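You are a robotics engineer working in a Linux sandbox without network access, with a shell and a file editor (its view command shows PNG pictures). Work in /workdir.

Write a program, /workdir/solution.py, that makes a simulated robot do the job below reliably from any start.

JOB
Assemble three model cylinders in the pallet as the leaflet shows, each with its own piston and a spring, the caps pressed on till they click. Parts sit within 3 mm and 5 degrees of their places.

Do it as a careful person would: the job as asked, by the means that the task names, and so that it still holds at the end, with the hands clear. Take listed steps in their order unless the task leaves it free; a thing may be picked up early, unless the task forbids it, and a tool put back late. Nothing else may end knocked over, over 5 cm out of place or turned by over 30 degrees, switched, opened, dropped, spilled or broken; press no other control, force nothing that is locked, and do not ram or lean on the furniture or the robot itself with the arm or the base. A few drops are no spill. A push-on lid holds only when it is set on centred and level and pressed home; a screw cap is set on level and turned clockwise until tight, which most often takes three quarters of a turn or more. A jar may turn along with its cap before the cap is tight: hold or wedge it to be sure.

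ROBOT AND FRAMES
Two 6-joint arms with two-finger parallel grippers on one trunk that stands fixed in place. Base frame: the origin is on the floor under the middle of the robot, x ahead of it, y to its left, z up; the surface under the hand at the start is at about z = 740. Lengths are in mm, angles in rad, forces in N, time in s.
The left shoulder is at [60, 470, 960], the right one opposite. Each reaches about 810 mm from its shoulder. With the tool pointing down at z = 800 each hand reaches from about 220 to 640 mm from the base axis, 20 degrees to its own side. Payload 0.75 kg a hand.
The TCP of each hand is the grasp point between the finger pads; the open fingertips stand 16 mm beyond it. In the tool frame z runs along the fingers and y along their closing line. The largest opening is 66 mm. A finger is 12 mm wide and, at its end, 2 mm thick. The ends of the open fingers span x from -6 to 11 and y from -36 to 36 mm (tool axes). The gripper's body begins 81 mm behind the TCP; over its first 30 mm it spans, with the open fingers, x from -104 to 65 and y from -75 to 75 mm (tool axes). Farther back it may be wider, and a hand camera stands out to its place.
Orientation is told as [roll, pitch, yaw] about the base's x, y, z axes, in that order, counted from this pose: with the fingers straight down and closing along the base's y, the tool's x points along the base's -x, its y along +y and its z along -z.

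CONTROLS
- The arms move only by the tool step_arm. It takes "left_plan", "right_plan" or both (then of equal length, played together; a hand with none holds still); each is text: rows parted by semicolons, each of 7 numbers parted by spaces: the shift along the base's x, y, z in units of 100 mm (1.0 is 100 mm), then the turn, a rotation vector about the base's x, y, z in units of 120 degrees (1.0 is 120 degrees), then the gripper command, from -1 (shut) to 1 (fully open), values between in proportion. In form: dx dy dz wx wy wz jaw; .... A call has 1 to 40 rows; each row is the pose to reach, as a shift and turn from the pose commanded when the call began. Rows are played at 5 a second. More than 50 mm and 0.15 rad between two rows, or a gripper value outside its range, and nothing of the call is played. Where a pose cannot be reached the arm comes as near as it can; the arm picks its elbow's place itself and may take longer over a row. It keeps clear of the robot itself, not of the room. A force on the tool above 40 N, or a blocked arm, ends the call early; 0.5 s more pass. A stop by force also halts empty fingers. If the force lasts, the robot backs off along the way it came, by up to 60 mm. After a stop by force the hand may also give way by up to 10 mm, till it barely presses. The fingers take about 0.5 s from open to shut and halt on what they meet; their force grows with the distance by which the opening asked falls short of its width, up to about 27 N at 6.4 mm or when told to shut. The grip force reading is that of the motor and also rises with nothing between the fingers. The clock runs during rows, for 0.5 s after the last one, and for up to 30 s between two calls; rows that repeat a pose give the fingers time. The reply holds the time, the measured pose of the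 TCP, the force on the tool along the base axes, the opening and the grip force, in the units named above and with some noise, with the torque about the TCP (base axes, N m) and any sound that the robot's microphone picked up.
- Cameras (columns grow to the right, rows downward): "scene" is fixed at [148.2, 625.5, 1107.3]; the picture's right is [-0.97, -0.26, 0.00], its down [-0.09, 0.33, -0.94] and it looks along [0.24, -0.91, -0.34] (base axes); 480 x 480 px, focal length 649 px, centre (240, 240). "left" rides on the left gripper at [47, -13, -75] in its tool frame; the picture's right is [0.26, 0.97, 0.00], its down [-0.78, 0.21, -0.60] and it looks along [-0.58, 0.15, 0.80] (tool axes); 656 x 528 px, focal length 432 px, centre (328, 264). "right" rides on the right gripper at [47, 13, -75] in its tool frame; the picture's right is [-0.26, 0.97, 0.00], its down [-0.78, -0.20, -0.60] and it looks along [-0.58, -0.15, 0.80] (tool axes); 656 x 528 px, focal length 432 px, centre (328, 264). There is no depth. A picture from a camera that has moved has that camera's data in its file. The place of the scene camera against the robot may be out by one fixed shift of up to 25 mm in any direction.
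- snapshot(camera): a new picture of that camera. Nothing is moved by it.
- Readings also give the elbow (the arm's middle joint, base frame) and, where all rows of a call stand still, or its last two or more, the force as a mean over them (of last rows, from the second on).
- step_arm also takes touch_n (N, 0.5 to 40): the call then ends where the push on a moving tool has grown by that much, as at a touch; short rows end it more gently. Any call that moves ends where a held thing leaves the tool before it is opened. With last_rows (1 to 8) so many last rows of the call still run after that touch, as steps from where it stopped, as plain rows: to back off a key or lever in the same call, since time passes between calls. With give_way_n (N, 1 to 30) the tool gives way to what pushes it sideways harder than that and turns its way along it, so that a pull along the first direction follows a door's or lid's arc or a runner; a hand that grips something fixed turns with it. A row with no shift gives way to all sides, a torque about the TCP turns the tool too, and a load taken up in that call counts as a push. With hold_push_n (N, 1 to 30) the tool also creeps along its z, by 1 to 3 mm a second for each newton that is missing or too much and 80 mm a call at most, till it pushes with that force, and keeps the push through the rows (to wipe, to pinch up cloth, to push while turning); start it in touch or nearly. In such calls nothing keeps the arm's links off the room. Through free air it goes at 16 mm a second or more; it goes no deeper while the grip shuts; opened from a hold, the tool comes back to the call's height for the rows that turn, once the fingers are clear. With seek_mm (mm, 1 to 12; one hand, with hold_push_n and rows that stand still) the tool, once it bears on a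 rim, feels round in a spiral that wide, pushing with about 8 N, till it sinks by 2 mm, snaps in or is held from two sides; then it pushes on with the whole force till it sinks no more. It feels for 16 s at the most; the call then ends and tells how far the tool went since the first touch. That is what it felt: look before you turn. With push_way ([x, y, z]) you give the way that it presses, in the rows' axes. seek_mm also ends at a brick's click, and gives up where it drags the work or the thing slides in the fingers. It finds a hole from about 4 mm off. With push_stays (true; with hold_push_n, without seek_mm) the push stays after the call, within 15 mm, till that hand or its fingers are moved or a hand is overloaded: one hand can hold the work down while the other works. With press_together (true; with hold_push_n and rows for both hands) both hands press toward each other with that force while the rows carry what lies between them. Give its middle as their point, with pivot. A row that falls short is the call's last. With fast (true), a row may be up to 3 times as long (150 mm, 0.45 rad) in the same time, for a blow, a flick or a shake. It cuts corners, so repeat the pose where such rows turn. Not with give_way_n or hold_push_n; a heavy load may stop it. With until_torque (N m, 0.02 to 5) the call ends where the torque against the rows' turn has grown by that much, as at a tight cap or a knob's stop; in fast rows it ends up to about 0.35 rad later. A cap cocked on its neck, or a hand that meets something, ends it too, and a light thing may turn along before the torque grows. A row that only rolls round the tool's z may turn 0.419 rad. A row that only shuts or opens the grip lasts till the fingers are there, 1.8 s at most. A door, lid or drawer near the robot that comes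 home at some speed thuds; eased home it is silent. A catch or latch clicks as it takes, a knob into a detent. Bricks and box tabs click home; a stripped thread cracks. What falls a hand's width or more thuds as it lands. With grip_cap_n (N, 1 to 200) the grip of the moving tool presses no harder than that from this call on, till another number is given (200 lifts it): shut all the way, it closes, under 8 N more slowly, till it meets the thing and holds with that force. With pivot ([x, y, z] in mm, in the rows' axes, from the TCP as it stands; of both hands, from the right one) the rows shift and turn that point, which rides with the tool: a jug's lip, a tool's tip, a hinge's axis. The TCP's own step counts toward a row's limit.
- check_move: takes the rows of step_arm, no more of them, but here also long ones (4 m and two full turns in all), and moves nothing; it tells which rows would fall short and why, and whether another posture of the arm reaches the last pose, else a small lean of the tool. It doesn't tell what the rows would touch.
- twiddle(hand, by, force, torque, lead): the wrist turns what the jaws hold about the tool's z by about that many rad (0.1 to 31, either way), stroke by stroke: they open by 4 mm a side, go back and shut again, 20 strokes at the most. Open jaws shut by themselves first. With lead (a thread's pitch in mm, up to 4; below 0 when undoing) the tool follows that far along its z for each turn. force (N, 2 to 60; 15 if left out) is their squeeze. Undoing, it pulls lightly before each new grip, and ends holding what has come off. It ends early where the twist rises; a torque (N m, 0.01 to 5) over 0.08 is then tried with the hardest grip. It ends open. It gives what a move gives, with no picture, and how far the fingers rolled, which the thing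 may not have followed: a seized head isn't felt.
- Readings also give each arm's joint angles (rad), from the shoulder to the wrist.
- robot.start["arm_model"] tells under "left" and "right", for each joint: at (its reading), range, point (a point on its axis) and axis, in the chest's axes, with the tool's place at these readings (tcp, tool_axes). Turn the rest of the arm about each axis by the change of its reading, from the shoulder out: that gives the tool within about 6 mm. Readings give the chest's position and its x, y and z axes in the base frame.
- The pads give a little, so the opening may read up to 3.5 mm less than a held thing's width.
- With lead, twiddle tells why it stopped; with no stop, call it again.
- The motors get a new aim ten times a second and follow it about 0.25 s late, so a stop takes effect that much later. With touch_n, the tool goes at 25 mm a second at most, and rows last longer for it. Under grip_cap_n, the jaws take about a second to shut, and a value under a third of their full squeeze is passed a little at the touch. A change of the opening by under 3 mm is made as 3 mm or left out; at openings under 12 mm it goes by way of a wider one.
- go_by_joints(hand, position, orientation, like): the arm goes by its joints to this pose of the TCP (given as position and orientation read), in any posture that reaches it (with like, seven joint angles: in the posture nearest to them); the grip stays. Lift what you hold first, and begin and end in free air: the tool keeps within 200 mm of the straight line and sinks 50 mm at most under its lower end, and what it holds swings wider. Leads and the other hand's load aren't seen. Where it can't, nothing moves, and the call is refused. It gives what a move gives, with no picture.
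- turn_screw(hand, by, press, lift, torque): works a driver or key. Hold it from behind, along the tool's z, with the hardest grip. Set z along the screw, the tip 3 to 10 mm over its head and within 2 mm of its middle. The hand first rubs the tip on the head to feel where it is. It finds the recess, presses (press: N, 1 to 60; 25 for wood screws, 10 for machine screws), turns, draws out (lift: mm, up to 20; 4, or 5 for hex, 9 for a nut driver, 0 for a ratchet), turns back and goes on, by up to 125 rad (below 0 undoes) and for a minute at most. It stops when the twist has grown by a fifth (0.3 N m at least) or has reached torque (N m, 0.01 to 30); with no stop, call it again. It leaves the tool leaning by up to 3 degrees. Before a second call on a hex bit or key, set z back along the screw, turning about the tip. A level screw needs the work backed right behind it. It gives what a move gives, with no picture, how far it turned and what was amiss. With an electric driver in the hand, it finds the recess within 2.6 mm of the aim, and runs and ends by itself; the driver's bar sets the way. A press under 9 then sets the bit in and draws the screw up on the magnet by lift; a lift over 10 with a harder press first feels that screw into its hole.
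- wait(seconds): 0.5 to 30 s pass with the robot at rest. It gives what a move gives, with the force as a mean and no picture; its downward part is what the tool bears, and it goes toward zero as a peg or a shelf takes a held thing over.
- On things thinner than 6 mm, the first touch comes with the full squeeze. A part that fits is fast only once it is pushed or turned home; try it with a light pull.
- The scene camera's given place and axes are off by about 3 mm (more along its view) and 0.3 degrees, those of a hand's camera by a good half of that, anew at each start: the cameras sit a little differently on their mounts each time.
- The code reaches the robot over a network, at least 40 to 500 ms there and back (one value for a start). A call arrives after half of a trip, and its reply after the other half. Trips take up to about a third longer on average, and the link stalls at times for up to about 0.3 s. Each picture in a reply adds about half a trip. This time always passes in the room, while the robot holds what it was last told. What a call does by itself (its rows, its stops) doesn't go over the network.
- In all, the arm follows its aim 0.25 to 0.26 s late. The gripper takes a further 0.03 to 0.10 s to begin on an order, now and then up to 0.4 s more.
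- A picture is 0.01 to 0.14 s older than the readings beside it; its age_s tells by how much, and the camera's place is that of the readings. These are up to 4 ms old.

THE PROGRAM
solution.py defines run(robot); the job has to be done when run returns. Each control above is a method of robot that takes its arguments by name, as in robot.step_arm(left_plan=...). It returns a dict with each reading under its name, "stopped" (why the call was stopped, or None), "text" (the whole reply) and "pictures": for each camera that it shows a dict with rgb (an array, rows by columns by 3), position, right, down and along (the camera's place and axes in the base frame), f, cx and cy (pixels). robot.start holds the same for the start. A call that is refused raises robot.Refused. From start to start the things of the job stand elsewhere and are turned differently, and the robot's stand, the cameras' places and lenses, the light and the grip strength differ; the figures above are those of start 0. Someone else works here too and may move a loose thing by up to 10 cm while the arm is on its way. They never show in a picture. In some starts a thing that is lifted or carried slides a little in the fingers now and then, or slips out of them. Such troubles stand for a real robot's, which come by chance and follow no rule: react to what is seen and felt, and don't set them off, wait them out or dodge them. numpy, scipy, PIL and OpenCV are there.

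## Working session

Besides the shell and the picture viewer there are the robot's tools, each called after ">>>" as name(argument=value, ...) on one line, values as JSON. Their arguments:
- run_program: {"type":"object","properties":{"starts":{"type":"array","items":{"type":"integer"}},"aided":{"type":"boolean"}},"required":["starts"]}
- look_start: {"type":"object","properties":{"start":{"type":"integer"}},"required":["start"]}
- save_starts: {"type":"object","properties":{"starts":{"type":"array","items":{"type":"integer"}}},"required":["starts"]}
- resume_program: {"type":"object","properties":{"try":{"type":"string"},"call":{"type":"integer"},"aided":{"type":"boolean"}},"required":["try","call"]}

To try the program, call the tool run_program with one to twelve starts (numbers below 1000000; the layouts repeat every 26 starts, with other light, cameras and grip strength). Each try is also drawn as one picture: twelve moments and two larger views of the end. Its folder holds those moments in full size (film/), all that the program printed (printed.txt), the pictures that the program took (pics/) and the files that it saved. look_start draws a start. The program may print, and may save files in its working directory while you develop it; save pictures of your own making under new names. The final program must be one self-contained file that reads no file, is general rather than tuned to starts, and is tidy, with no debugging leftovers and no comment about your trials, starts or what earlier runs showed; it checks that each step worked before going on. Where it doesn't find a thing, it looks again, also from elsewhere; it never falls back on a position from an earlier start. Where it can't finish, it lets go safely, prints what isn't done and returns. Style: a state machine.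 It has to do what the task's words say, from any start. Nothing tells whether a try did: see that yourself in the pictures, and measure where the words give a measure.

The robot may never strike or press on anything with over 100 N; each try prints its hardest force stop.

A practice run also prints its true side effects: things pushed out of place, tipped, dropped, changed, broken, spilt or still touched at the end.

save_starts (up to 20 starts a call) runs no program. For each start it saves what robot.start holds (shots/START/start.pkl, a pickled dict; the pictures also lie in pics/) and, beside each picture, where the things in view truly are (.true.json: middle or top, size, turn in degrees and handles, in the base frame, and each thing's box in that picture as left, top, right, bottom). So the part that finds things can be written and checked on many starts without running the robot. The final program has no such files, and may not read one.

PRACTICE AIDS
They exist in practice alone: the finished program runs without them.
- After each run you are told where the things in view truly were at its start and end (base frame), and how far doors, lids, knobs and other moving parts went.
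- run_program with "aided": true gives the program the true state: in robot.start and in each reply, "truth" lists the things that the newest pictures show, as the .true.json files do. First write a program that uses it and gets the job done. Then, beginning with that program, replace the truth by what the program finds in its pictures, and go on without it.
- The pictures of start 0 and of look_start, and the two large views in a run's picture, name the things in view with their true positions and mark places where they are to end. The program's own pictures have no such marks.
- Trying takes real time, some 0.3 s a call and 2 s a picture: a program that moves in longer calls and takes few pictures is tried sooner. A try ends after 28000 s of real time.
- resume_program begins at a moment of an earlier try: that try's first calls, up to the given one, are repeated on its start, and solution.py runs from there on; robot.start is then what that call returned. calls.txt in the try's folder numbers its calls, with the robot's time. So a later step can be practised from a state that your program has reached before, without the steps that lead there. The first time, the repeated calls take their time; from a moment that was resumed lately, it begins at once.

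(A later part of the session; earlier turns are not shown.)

View /tmp/v/a.png

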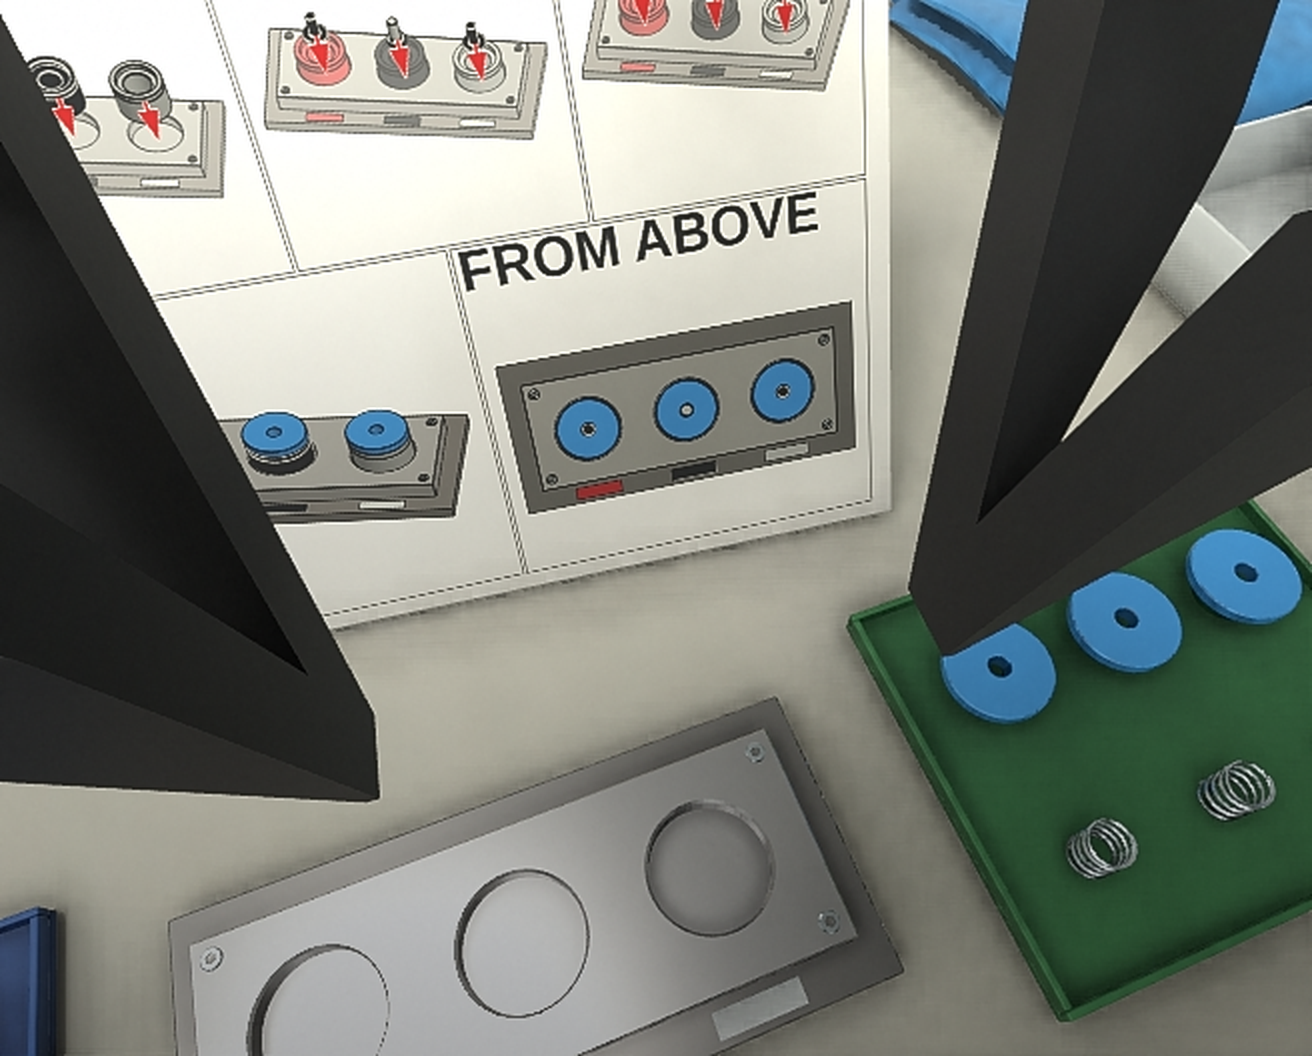

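View /tmp/v/b.png

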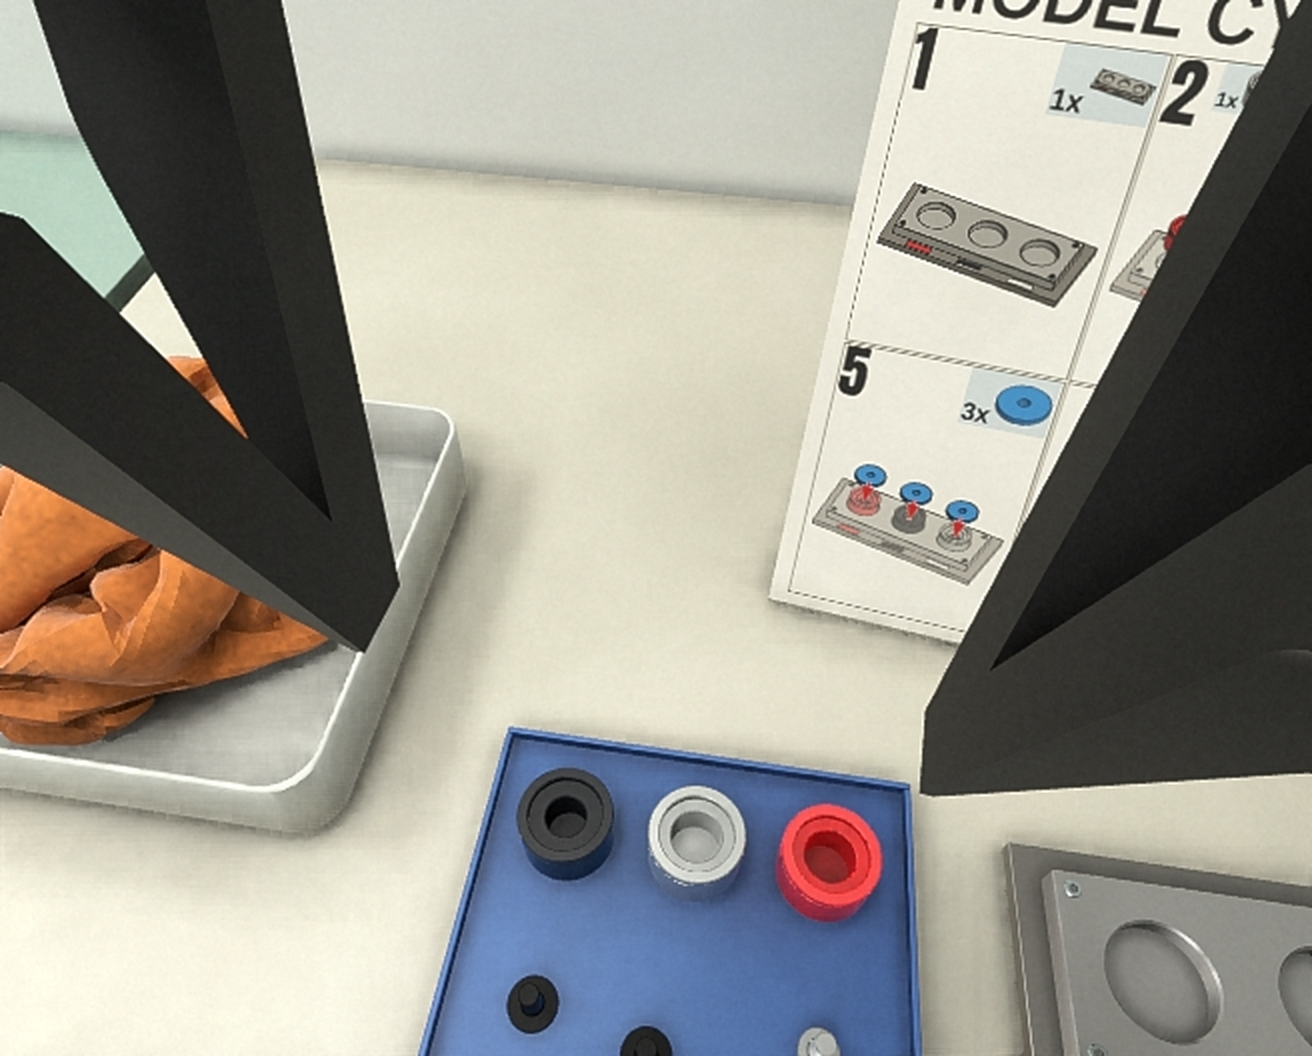

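```bash
mkdir -p /workdir/dev; cd /workdir; cat > dev/base.py <<'E'
import numpy as np, pickle, time
from scipy.spatial.transform import Rotation as Ro
R0=np.diag([-1.,1,-1])
LOG=[]
def rot(o): return Ro.from_euler('xyz',o).as_matrix()@R0
SH={'left':np.array([60,470,960.]),'right':np.array([60,-470,960.])}
def aim(h,p,lean,dyaw=0):
    yaw=np.arctan2(p[1]-SH[h][1],p[0]-SH[h][0])
    return Ro.from_euler('z',yaw+dyaw).as_matrix()@Ro.from_euler('y',-np.radians(lean)).as_matrix()@R0
class B:
    def __init__(s,robot):
        s.r=robot; s.last=robot.start; s.jaw={'left':1,'right':1}; LOG.append(('start',{},robot.start))
    def call(s,n,**k):
        t=time.time(); r=getattr(s.r,n)(**k); LOG.append((n,k,r))
        if 'left_position' in r: s.last=r
        return r
    def pose(s,h): return np.array(s.last[h+'_position']),rot(s.last[h+'_orientation'])
    def rel(s,h,d,w=(0,0,0),jaw=None,step=30,hold=0,**k):
        d=np.array(d,float); w=np.array(w,float)
        if jaw is not None: s.jaw[h]=jaw
        n=int(max(1,np.ceil(np.linalg.norm(d)/step),np.ceil(np.linalg.norm(w)/0.1)))
        rows=[' '.join('%.5f'%v for v in [*(d*f/100),*(w*f/np.radians(120)),s.jaw[h]]) for f in list(np.arange(1,n+1)/n)+[1]*hold]
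        return s.call('step_arm',**{h+'_plan':'; '.join(rows)},**k)
    def go(s,h,p,R,**k):
        p0,Rr=s.pose(h)
        return s.rel(h,np.array(p)-p0,Ro.from_matrix(R@Rr.T).as_rotvec(),**k)
    def err(s,h,p,R):
        p0,Rr=s.pose(h)
        return np.round(p0-p,1),np.round(np.degrees(Ro.from_matrix(Rr@R.T).as_rotvec()),2),s.last[h+'_force']
    def snap(s,h): return s.call('snapshot',camera=h)
    def save(s): pickle.dump(LOG,open('log.pkl','wb'))
E
cat > dev/e1.py <<'E'
def run(robot):
    b=B(robot)
    print(dir(robot))
    try:
        h='right'
        p=np.array([378,-140,900.]); R=aim(h,p,0)
        r=b.go(h,p,R); print(r['text']); print(r.keys(), r.get('pictures',{}).keys())
        print(b.err(h,p,R))
        r=b.snap(h); print(r['text']); print(r.keys()); print(r.get('truth'))
        for p,lean,dy in [((400,-140,860),0,0),((400,-140,860),0,-0.8),((378,-140,820),15,0),((378,-80,810),20,0),((378,-200,810),20,0),((378,-200,810),0,0),((400,-385,850),0,0),((338,-385,790),15,0),((405,-385,800),15,0),((420,-140,900),25,-0.8)]:
            p=np.array(p,float); R=aim(h,p,lean,dy)
            b.go(h,p,R); print(p,lean,b.err(h,p,R))
            b.go(h,p,R); print('   ',b.err(h,p,R))
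            b.snap(h)
        p=np.array([378,-300,900.]); b.go(h,p,aim(h,p,0))
        h='left'
        for p,lean,dy in [((400,105,870),0,0),((405,105,810),15,0),((405,160,800),0,0),((338,105,790),15,0),((338,50,790),15,0),((378,-80,820),20,0),((378,-80,860),20,0)]:
            p=np.array(p,float); R=aim(h,p,lean,dy)
            b.go(h,p,R); print(p,lean,b.err(h,p,R))
            b.go(h,p,R); print('   ',b.err(h,p,R))
            b.snap(h)
        for ax in range(3):
            for s in [1]*8+[-1]*12+[1]*4:
                d=np.zeros(3); d[ax]=s
                b.rel(h,d); print(ax,s,b.last[h+'_position'],b.last[h+'_orientation'],b.last[h+'_force'],b.last['t'])
    finally:
        b.save()
E
cat dev/base.py dev/e1.py > solution.py
```

```text
(no output)
```

>>> run_program(starts=[9], aided=true)

```text
start 9: the program ran to its end; ended at 127 s after 126 calls; force stops 0; side effects: none; picture: runs/004_start9/film.png
truly, at the start (base frame, mm): wide-bore body middle [405.0, 50.0, 757.0], turned 90.0 degrees; wide piston middle [338.0, 105.0, 754.0], turned 90.0 degrees; return spring middle [338.0, -440.0, 751.0], turned 90.0 degrees; narrow-bore body middle [405.0, 160.0, 757.0], turned 90.0 degrees; narrow piston middle [338.0, 50.0, 754.0], turned 90.0 degrees; return spring middle [338.0, -330.0, 751.0], turned 90.0 degrees; wide-bore body middle [405.0, 105.0, 757.0], turned 90.0 degrees; wide piston middle [338.0, 160.0, 754.0], turned 90.0 degrees; return spring middle [338.0, -385.0, 751.0], turned 90.0 degrees; cylinder cap middle [405.0, -385.0, 759.0], turned 90.0 degrees; cylinder cap middle [405.0, -440.0, 759.0], turned 90.0 degrees; cylinder cap middle [405.0, -330.0, 759.0], turned 90.0 degrees; blue parts tray middle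 [373.0, 105.0, 746.0], turned -90.0 degrees; assembly pallet middle [378.0, -140.0, 752.0], turned -90.0 degrees; upper coils middle [338.0, -330.0, 759.0], slid to 0.0 (shut 0.0, open 8.0); leaflet middle [597.0, -118.0, 873.0], turned -95.0 degrees
truly, at the end (base frame, mm): wide-bore body middle [405.0, 50.0, 757.0], turned 90.0 degrees; wide piston middle [338.0, 105.0, 754.0], turned 90.0 degrees; narrow-bore body middle [405.0, 160.0, 757.0], turned 90.0 degrees; narrow piston middle [338.0, 50.0, 754.0], turned 90.0 degrees; wide-bore body middle [405.0, 105.0, 757.0], turned 90.0 degrees; wide piston middle [338.0, 160.0, 754.0], turned 90.0 degrees; cylinder cap middle [405.0, -385.0, 759.0], turned 90.0 degrees; cylinder cap middle [405.0, -440.0, 759.0], turned 90.0 degrees; cylinder cap middle [405.0, -330.0, 759.0], turned 90.0 degrees; assembly pallet middle [378.0, -140.0, 752.0], turned -90.0 degrees; green parts tray middle [373.0, -385.0, 749.0], turned -90.0 degrees; upper coils middle [338.0, -440.0, 759.0], slid to 0.0 (shut 0.0, open 8.0); leaflet middle [597.0, -118.0, 873.0], turned -95.0 degrees; blue parts tray middle [373.0, 105.0, 746.0], turned -90.0 degrees; blue t-shirt middle [502.0, -669.0, 780.0], its own corners (two of the hem, then the upper outer ends) [[546.0, -728.0, 745.0], [498.0, -692.0, 745.0], [509.0, -570.0, 745.0], [585.0, -708.0, 745.0]], the middle of its top edge [495.0, -644.0, 801.0], 17% lying open; shirt basket middle [500.0, -665.0, 765.0], turned -90.0 degrees
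truly, parts that move: upper coils slides from 0 (shut) to 8 (open) mm: 0 at the start, 0 to 0 on the way, 0 at the end
 -80.0, 875.6] [0.0, -0.366, -1.051] [-2.2, 4.3, -0.2] 94.7
1 -1 [375.8, -81.3, 879.0] [0.0, -0.374, -1.051] [-3.3, 4.8, -0.1] 95.7
1 -1 [376.2, -82.2, 879.8] [0.0, -0.375, -1.051] [-2.2, 5.7, -0.4] 96.6
1 -1 [376.5, -82.7, 879.9] [0.0, -0.375, -1.051] [-2.3, 5.1, 0.7] 97.6
1 -1 [377.4, -84.0, 880.1] [0.0, -0.373, -1.049] [-2.4, 5.9, 0.4] 98.6
1 -1 [377.5, -84.2, 880.0] [0.0, -0.373, -1.049] [-3.5, 5.0, -0.5] 99.5
1 -1 [378.1, -85.4, 879.7] [0.0, -0.373, -1.047] [-2.2, 5.7, -0.3] 100.5
1 1 [378.3, -86.0, 879.9] [0.0, -0.377, -1.047] [1.0, -0.4, -1.0] 101.4
1 1 [378.4, -86.2, 879.5] [0.0, -0.377, -1.047] [1.3, -2.2, 0.7] 102.4
1 1 [377.6, -85.0, 876.3] [0.0, -0.372, -1.047] [1.1, -3.5, -0.1] 103.5
1 1 [377.3, -84.4, 874.5] [0.0, -0.37, -1.047] [2.4, -3.3, -0.2] 104.4
2 1 [377.2, -84.3, 874.4] [0.0, -0.37, -1.047] [1.9, -4.7, 0.3] 105.3
2 1 [376.9, -83.4, 873.1] [0.0, -0.367, -1.047] [1.3, -2.8, -0.3] 106.3
2 1 [376.4, -82.9, 872.7] [0.0, -0.361, -1.047] [-0.4, -0.4, -0.4] 107.2
2 1 [376.4, -82.8, 872.8] [0.0, -0.361, -1.047] [1.5, -3.2, -0.9] 108.2
2 1 [376.3, -82.7, 872.9] [0.0, -0.361, -1.047] [1.8, -2.1, -0.2] 109.1
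2 1 [376.2, -82.2, 873.0] [0.0, -0.358, -1.047] [1.0, -0.5, -1.0] 110.1
2 1 [376.2, -82.2, 873.3] [0.0, -0.358, -1.047] [1.3, -1.9, -1.7] 111.1
2 1 [375.3, -81.0, 873.5] [0.0, -0.352, -1.047] [-1.6, 2.2, -1.5] 112.0
2 -1 [375.6, -81.5, 874.1] [0.0, -0.354, -1.047] [0.3, -1.3, -0.5] 113.0
2 -1 [375.7, -81.6, 874.3] [0.0, -0.356, -1.047] [0.1, -0.2, -0.7] 113.9
2 -1 [375.8, -81.7, 874.9] [0.0, -0.356, -1.047] [0.6, 0.3, -0.2] 114.9
2 -1 [376.1, -82.4, 875.2] [0.0, -0.36, -1.047] [0.7, 0.2, -0.9] 115.9
2 -1 [376.5, -83.0, 875.6] [0.0, -0.363, -1.047] [0.2, -2.1, 0.5] 116.8
2 -1 [377.1, -84.0, 876.1] [0.0, -0.37, -1.047] [2.5, -3.4, 0.8] 117.8
2 -1 [377.1, -84.0, 876.1] [0.0, -0.37, -1.047] [0.9, -2.9, -0.4] 118.7
2 -1 [377.3, -84.4, 876.2] [0.0, -0.374, -1.047] [2.0, -2.3, 0.8] 119.7
2 -1 [376.7, -83.6, 873.6] [0.0, -0.37, -1.047] [2.4, -3.8, -0.2] 120.7
2 -1 [376.7, -83.5, 873.5] [0.0, -0.37, -1.047] [1.3, -2.4, 0.3] 121.6
2 -1 [376.9, -84.0, 873.7] [0.0, -0.373, -1.047] [1.1, -2.8, 1.0] 122.6
2 -1 [376.9, -83.9, 873.6] [0.0, -0.373, -1.047] [2.6, -1.7, -0.6] 123.5
2 1 [376.9, -83.9, 873.5] [0.0, -0.373, -1.047] [0.6, -1.0, 0.2] 124.5
2 1 [376.8, -83.7, 873.4] [0.0, -0.371, -1.047] [1.2, 0.0, -0.1] 125.4
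2 1 [376.6, -83.5, 873.3] [0.0, -0.37, -1.047] [0.4, -0.9, -0.8] 126.4
2 1 [376.6, -83.5, 873.3] [0.0, -0.37, -1.047] [0.6, -0.3, -0.5] 127.3
```

```bash
cd /workdir; ls runs/004_start9 runs/004_start9/pics | head -60; cut -c1-400 runs/004_start9/printed.txt | head -130
```

```text
runs/004_start9:
calls.txt
film
film.png
log.pkl
pics
printed.txt
solution.py

runs/004_start9/pics:
000_left.json
000_left.png
000_right.json
000_right.png
000_scene.json
000_scene.png
002_right.json
002_right.png
005_right.json
005_right.png
009_right.json
009_right.png
013_right.json
013_right.png
016_right.json
016_right.png
020_right.json
020_right.png
023_right.json
023_right.png
027_right.json
027_right.png
030_right.json
030_right.png
034_right.json
034_right.png
037_right.json
037_right.png
043_left.json
043_left.png
046_left.json
046_left.png
050_left.json
050_left.png
053_left.json
053_left.png
057_left.json
057_left.png
060_left.json
060_left.png
064_left.json
064_left.png
['Refused', '__class__', '__delattr__', '__dict__', '__dir__', '__doc__', '__eq__', '__firstlineno__', '__format__', '__ge__', '__getattr__', '__getattribute__', '__getstate__', '__gt__', '__hash__', '__init__', '__init_subclass__', '__le__', '__lt__', '__module__', '__ne__', '__new__', '__reduce__', '__reduce_ex__', '__repr__', '__setattr__', '__sizeof__', '__static_attributes__', '__str__', '__s
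t: 2.4
left_position: [335.2, 113.4, 1036.3]
left_orientation: [0.019, 0.014, -0.002]
left_force: [-0.4, -0.2, 0.4]
left_moment: [-0.01, 0.03, -0.02]
left_finger_gap: 65.9
left_finger_force: 0.0
left_joint angles: [0.915, 0.337, 0.0, 1.19, 0.0, 1.637, 0.911]
left_elbow: [155.1, 347.0, 1223.0]
right_position: [376.1, -138.0, 904.5]
right_orientation: [0.015, -0.005, 0.798]
right_force: [0.0, 0.9, 1.8]
right_moment: [-0.01, 0.05, -0.04]
right_finger_gap: 65.9
right_finger_force: 0.1
right_joint angles: [0.803, 0.419, 0.0, 1.51, 0.016, 1.206, 0.0]
right_elbow: [183.0, -343.0, 1210.0]
right joints allow a turn about the tool's z of: [2.967, -2.967]
chest position: [-0.1, -0.1, 960.1]
chest axes: [[1.0, 0.0, 0.0], [0.0, 1.0, 0.0], [0.0, 0.0, 1.0]]
dict_keys(['stopped', 'text', 't', 'left_position', 'left_orientation', 'left_force', 'left_moment', 'left_finger_gap', 'left_finger_force', 'left_joint angles', 'left_elbow', 'right_position', 'right_orientation', 'right_force', 'right_moment', 'right_finger_gap', 'right_finger_force', 'right_joint angles', 'right_elbow', "right joints allow a turn about the tool's z of", 'chest position', 'chest
(array([-1.9,  2. ,  4.5]), array([ 0.8 ,  0.42, -0.34]), [0.0, 0.9, 1.8])
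taken
dict_keys(['stopped', 'text', 'taken', 'truth', 'pictures'])
[{'name': 'wide-bore body', 'centre': [405.0, 50.0, 757.0], 'size': [40.0, 40.0, 25.0], 'yaw': 90.0, 'tilt': 0, 'foot_top_z': [745.0, 770.0]}, {'name': 'wide piston', 'centre': [338.0, 105.0, 754.0], 'size': [20.0, 20.0, 19.0], 'yaw': 90.0, 'tilt': 0, 'foot_top_z': [745.0, 764.0]}, {'name': 'narrow-bore body', 'centre': [405.0, 160.0, 757.0], 'size': [40.0, 40.0, 25.0], 'yaw': 90.0, 'tilt': 0, 'fo
[ 400. -140.  860.] 0 (array([-4.8, -4.2, -5. ]), array([-0.51,  0.94,  0.14]), [-2.9, -1.9, 0.1])
    (array([ 0.8, -1.3, -0.8]), array([-0.2 , -0.12,  0.43]), [-1.8, -1.8, 0.1])
[ 400. -140.  860.] 0 (array([ 3.1, -2.4,  0.9]), array([-0.93, -0.37, -0.14]), [-2.1, -2.6, -0.9])
    (array([3.2, 2.7, 0.7]), array([-0.03, -0.8 , -0.2 ]), [0.4, 0.2, 0.4])
[ 378. -140.  820.] 15 (array([-2.4, -1.2, -5.3]), array([-0.4 ,  1.63, -0.11]), [2.2, 2.1, -0.5])
    (array([-0.7, -0.2, -1.1]), array([-0.13,  0.43,  0.41]), [1.4, 1.0, -0.6])
[378. -80. 810.] 20 (array([-2.9, -2.8,  4.8]), array([ 0.33, -0.41, -0.14]), [-0.8, -3.2, 0.8])
    (array([-1. ,  1.4, -0.2]), array([ 0.18, -0.14,  0.47]), [-1.7, -1.8, 0.4])
[ 378. -200.  810.] 20 (array([ 3.4,  4.5, -2.7]), array([-0.19,  0.22, -0.23]), [2.3, 1.8, -1.2])
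    (array([-0.3,  0. , -0.2]), array([ 0.08,  0.07, -0.19]), [1.1, 2.1, -1.4])
[ 378. -200.  810.] 0 (array([-2.5, -1.8,  5.1]), array([ 0.61, -0.53,  0.46]), [-1.1, -1.3, -0.2])
    (array([ 0.1, -1.8,  0.2]), array([-0.29, -0.1 ,  0.06]), [-2.3, -2.3, 0.5])
[ 400. -385.  850.] 0 (array([ 3.9,  5. , -3.3]), array([-0.07,  0.28, -0.46]), [2.7, 0.4, -1.3])
    (array([-0.6,  0.7,  0.2]), array([0.06, 0.25, 0.17]), [2.6, 1.7, -0.1])
[ 338. -385.  790.] 15 (array([ 1.2, -2.7,  4.9]), array([ 0.07, -0.41, -0.23]), [2.1, -0.5, -0.4])
    (array([-0.4, -0.7,  2.8]), array([ 0.35, -0.39, -0.33]), [-0.1, -0.1, 1.1])
[ 405. -385.  800.] 15 (array([-5.8,  1.5, -2. ]), array([-0.35,  0.25,  0.98]), [-1.1, -1.3, 0.8])
    (array([ 1. ,  0.8, -0.6]), array([-0.2 , -0.12,  0.19]), [-1.6, 0.1, 1.5])
[ 420. -140.  900.] 25 (array([ 2.6, -5.8, -5. ]), array([-0.61,  0.23, -0.46]), [-2.4, -2.2, -0.6])
    (array([ 1.3, -1.6, -2.4]), array([-0.47,  0.05, -0.39]), [-0.7, -2.3, 0.9])
[400. 105. 870.] 0 (array([-4.6, -0.3,  5.3]), array([-0.67,  0.71,  0.22]), [-0.3, -0.3, 0.6])
    (array([-2.6,  2.1, -4.7]), array([ 0.56,  0.75, -0.35]), [-3.6, 3.4, -1.1])
[405. 105. 810.] 15 (array([ 0.6, -0.6, -8. ]), array([ 0.49,  0.38, -0.35]), [1.8, -2.5, -1.3])
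    (array([ 0.2,  1.4, -0.9]), array([-0.18, -0.17, -0.08]), [1.1, -1.9, -1.5])
[405. 160. 800.] 0 (array([-0.8,  0.2, 11.5]), array([-0.37, -0.59,  0.  ]), [-2.9, 1.7, 0.1])
    (array([-0.8,  0.3, -0.1]), array([0.16, 0.01, 0.17]), [-2.1, 2.1, 1.6])
[338. 105. 790.] 15 (array([ 4.8,  1.9, -7.6]), array([0.25, 0.68, 0.41]), [2.4, -2.2, -2.0])
    (array([ 1.2,  1. , -0.4]), array([ 0.07, -0.3 ,  0.07]), [2.2, -1.4, -1.3])
[338.  50. 790.] 15 (array([-2.6,  2.9,  5.4]), array([-0.34, -0.23,  0.12]), [-1.7, 2.2, 1.0])
    (array([-1. , -2. ,  0.2]), array([-0.21,  0.19, -0.3 ]), [-2.5, 2.2, 1.2])
[378. -80. 820.] 20 (array([ 5.7, -0.5, -5.9]), array([0.31, 0.05, 0.42]), [-2.9, 5.1, 0.6])
    (array([  0. ,   1.2, -14.7]), array([ 0.98,  0.25, -0.04]), [1.7, -5.3, -1.0])
[378. -80. 860.] 20 (array([-0.4, -0.6, -4.7]), array([ 0.3 ,  0.3 , -0.01]), [0.5, 0.7, -1.8])
    (array([-0.7, -0.2, -1.3]), array([ 0.54,  0.44, -0.01]), [0.0, -0.3, -1.9])
0 1 [377.6, -80.6, 861.1] [-0.002, -0.342, -1.046] [-0.4, 0.7, -0.9] 59.3
0 1 [377.6, -80.7, 861.6] [-0.002, -0.342, -1.046] [-0.3, -0.2, -1.8] 60.2
0 1 [377.9, -81.8, 864.2] [-0.002, -0.346, -1.045] [-0.1, 1.7, -0.6] 61.2
0 1 [377.9, -81.8, 864.6] [-0.002, -0.346, -1.045] [-1.0, 1.2, -1.4] 62.1
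0 1 [378.6, -83.0, 867.0] [-0.002, -0.351, -1.045] [-1.7, 2.2, -1.2] 63.0
0 1 [378.8, -83.2, 867.7] [-0.002, -0.351, -1.047] [-2.2, 2.6, -0.3] 64.0
0 1 [379.6, -84.4, 870.4] [-0.002, -0.36, -1.049] [-1.5, -1.1, -0.6] 64.9
0 1 [379.7, -84.5, 870.6] [-0.002, -0.359, -1.05] [-1.9, 2.7, -0.1] 65.9
0 -1 [380.0, -85.0, 871.2] [-0.002, -0.361, -1.05] [0.0, -1.3, -0.7] 66.8
0 -1 [380.1, -85.1, 871.4] [-0.002, -0.363, -1.051] [0.9, -1.8, 0.3] 67.8
0 -1 [380.4, -85.3, 871.5] [-0.002, -0.365, -1.051] [2.9, -3.2, 0.1] 68.7
0 -1 [380.3, -84.9, 870.3] [-0.002, -0.363, -1.051] [3.5, -4.2, -0.1] 69.7
0 -1 [379.4, -83.9, 867.8] [-0.002, -0.36, -1.051] [3.4, -5.6, 0.0] 70.6
0 -1 [379.2, -83.0, 866.1] [-0.002, -0.356, -1.049] [4.0, -5.6, -0.4] 71.6
0 -1 [379.1, -83.0, 866.2] [-0.002, -0.356, -1.049] [3.0, -5.9, -0.8] 72.5
0 -1 [379.0, -82.2, 866.6] [0.0, -0.358, -1.047] [3.6, -6.0, -0.8] 73.5
0 -1 [378.8, -81.9, 866.8] [0.0, -0.358, -1.045] [3.2, -6.1, -0.1] 74.5
0 -1 [378.5, -82.0, 867.0] [0.0, -0.358, -1.045] [4.7, -6.3, -0.7] 75.4
0 -1 [376.7, -82.0, 866.8] [0.0, -0.358, -1.045] [3.7, -5.1, -0.8] 76.4
0 -1 [376.2, -82.0, 866.7] [0.0, -0.358, -1.045] [3.2, -5.5, -0.4] 77.3
0 1 [375.7, -81.9, 865.9] [0.0, -0.358, -1.045] [3.6, -5.1, -0.7] 78.3
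0 1 [375.4, -81.6, 865.9] [0.0, -0.356, -1.046] [0.0, -1.1, -1.0] 79.3
0 1 [375.3, -81.6, 866.2] [0.0, -0.356, -1.046] [1.0, -0.4, -1.2] 80.2
0 1 [375.2, -80.9, 866.3] [0.0, -0.352, -1.046] [-1.0, 1.1, -0.6] 81.2
1 1 [375.4, -81.3, 866.7] [0.0, -0.356, -1.045] [2.3, -1.3, 0.3] 82.1
1 1 [375.4, -81.3, 866.0] [0.0, -0.358, -1.047] [3.7, -5.4, -0.3] 83.0
1 1 [375.3, -81.1, 866.3] [0.0, -0.358, -1.047] [3.0, -5.5, -1.4] 84.0
1 1 [375.1, -80.8, 866.5] [0.0, -0.358, -1.047] [2.9, -6.3, -0.9] 85.0
1 1 [374.6, -79.7, 866.1] [0.0, -0.356, -1.047] [3.1, -5.2, -0.9] 86.1
1 1 [373.7, -78.7, 866.3] [0.0, -0.358, -1.049] [3.2, -5.6, -0.6] 87.0
1 1 [373.7, -78.2, 867.1] [0.0, -0.358, -1.049] [3.1, -5.3, -0.3] 88.0
1 1 [373.3, -77.6, 867.1] [0.0, -0.358, -1.051] [2.4, -5.6, -0.7] 89.0
1 -1 [373.3, -77.5, 867.2] [0.0, -0.358, -1.051] [3.2, -4.8, -0.5] 90.0
1 -1 [373.2, -77.1, 867.3] [0.0, -0.356, -1.051] [-0.2, 0.3, -0.4] 90.9
1 -1 [373.1, -77.0, 868.1] [0.0, -0.356, -1.051] [-1.6, 1.4, -2.2] 91.9
1 -1 [373.9, -78.3, 871.4] [0.0, -0.361, -1.051] [-1.0, 3.4, 0.4] 92.8
1 -1 [374.6, -79.4, 874.1] [0.0, -0.365, -1.051] [-3.5, 4.0, -0.5] 93.8
1 -1 [375.0, -80.0, 875.6] [0.0, -0.366, -1.051] [-2.2, 4.3, -0.2] 94.7
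1 -1 [375.8, -81.3, 879.0] [0.0, -0.374, -1.051] [-3.3, 4.8, -0.1] 95.7
1 -1 [376.2, -82.2, 879.8] [0.0, -0.375, -1.051] [-2.2, 5.7, -0.4] 96.6
1 -1 [376.5, -82.7, 879.9] [0.0, -0.375, -1.051] [-2.3, 5.1, 0.7] 97.6
1 -1 [377.4, -84.0, 880.1] [0.0, -0.373, -1.049] [-2.4, 5.9, 0.4] 98.6
1 -1 [377.5, -84.2, 880.0] [0.0, -0.373, -1.049] [-3.5, 5.0, -0.5] 99.5
1 -1 [378.1, -85.4, 879.7] [0.0, -0.373, -1.047] [-2.2, 5.7, -0.3] 100.5
1 1 [378.3, -86.0, 879.9] [0.0, -0.377, -1.047] [1.0, -0.4, -1.0] 101.4
1 1 [378.4, -86.2, 879.5] [0.0, -0.377, -1.047] [1.3, -2.2, 0.7] 102.4
1 1 [377.6, -85.0, 876.3] [0.0, -0.372, -1.047] [1.1, -3.5, -0.1] 103.5
1 1 [377.3, -84.4, 874.5] [0.0, -0.37, -1.047] [2.4, -3.3, -0.2] 104.4
2 1 [377.2, -84.3, 874.4] [0.0, -0.37, -1.047] [1.9, -4.7, 0.3] 105.3
2 1 [376.9, -83.4, 873.1] [0.0, -0.367, -1.047] [1.3, -2.8, -0.3] 106.3
2 1 [376.4, -82.9, 872.7] [0.0, -0.361, -1.047] [-0.4, -0.4, -0.4] 107.2
2 1 [376.4, -82.8, 872.8] [0.0, -0.361, -1.047] [1.5, -3.2, -0.9] 108.2
2 1 [376.3, -82.7, 872.9] [0.0, -0.361, -1.047] [1.8, -2.1, -0.2] 109.1
2 1 [376.2, -82.2, 873.0] [0.0, -0.358, -1.047] [1.0, -0.5, -1.0] 110.1
2 1 [376.2, -82.2, 873.3] [0.0, -0.358, -1.047] [1.3, -1.9, -1.7] 111.1
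2 1 [375.3, -81.0, 873.5] [0.0, -0.352, -1.047] [-1.6, 2.2, -1.5] 112.0
2 -1 [375.6, -81.5, 874.1] [0.0, -0.354, -1.047] [0.3, -1.3, -0.5] 113.0
2 -1 [375.7, -81.6, 874.3] [0.0, -0.356, -1.047] [0.1, -0.2, -0.7] 113.9
2 -1 [375.8, -81.7, 874.9] [0.0, -0.356, -1.047] [0.6, 0.3, -0.2] 114.9
2 -1 [376.1, -82.4, 875.2] [0.0, -0.36, -1.047] [0.7, 0.2, -0.9] 115.9
2 -1 [376.5, -83.0, 875.6] [0.0, -0.363, -1.047] [0.2, -2.1, 0.5] 116.8
2 -1 [377.1, -84.0, 876.1] [0.0, -0.37, -1.047] [2.5, -3.4, 0.8] 117.8
2 -1 [377.1, -84.0, 876.1] [0.0, -0.37, -1.047] [0.9, -2.9, -0.4] 118.7
2 -1 [377.3, -84.4, 876.2] [0.0, -0.374, -1.047] [2.0, -2.3, 0.8] 119.7
2 -1 [376.7, -83.6, 873.6] [0.0, -0.37, -1.047] [2.4, -3.8, -0.2] 120.7
2 -1 [376.7, -83.5, 873.5] [0.0, -0.37, -1.047] [1.3, -2.4, 0.3] 121.6
2 -1 [376.9, -84.0, 873.7] [0.0, -0.373, -1.047] [1.1, -2.8, 1.0] 122.6
2 -1 [376.9, -83.9, 873.6] [0.0, -0.373, -1.047] [2.6, -1.7, -0.6] 123.5
2 1 [376.9, -83.9, 873.5] [0.0, -0.373, -1.047] [0.6, -1.0, 0.2] 124.5
2 1 [376.8, -83.7, 873.4] [0.0, -0.371, -1.047] [1.2, 0.0, -0.1] 125.4
```

```bash
cd /workdir; cat > dev/mont.py <<'E'
import sys
from PIL import Image, ImageDraw
def mont(files,out,cols=3,scale=1.0,crop=None):
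    ims=[Image.open(f).convert('RGB') for f in files]
    if crop: ims=[i.crop(crop) for i in ims]
    w=int(max(i.width for i in ims)*scale);h=int(max(i.height for i in ims)*scale)
    M=Image.new('RGB',(w*cols,h*((len(ims)+cols-1)//cols)))
    for k,(i,f) in enumerate(zip(ims,files)):
        i=i.resize((int(i.width*scale),int(i.height*scale)),Image.LANCZOS)
        ImageDraw.Draw(i).text((3,3),f.split('/')[-1],fill=(255,255,0))
        M.paste(i,(k%cols*w,k//cols*h))
    M.save(out)
if __name__=='__main__':
    a=sys.argv[1:]; crop=None
    if ',' in a[3]: crop=tuple(map(int,a.pop(3).split(',')))
    mont(a[3:],a[0],int(a[1]),float(a[2]),crop)
E
P=runs/004_start9/pics; python3 dev/mont.py /tmp/v/a.png 3 1 $P/0{05,09,13,16,20,23,27,30,34}_right.png;  python3 dev/mont.py /tmp/v/b.png 3 1 $P/037_right.png $P/0{43,46,50,53,57,60,64}_left.png
```

```text
(no output)
```

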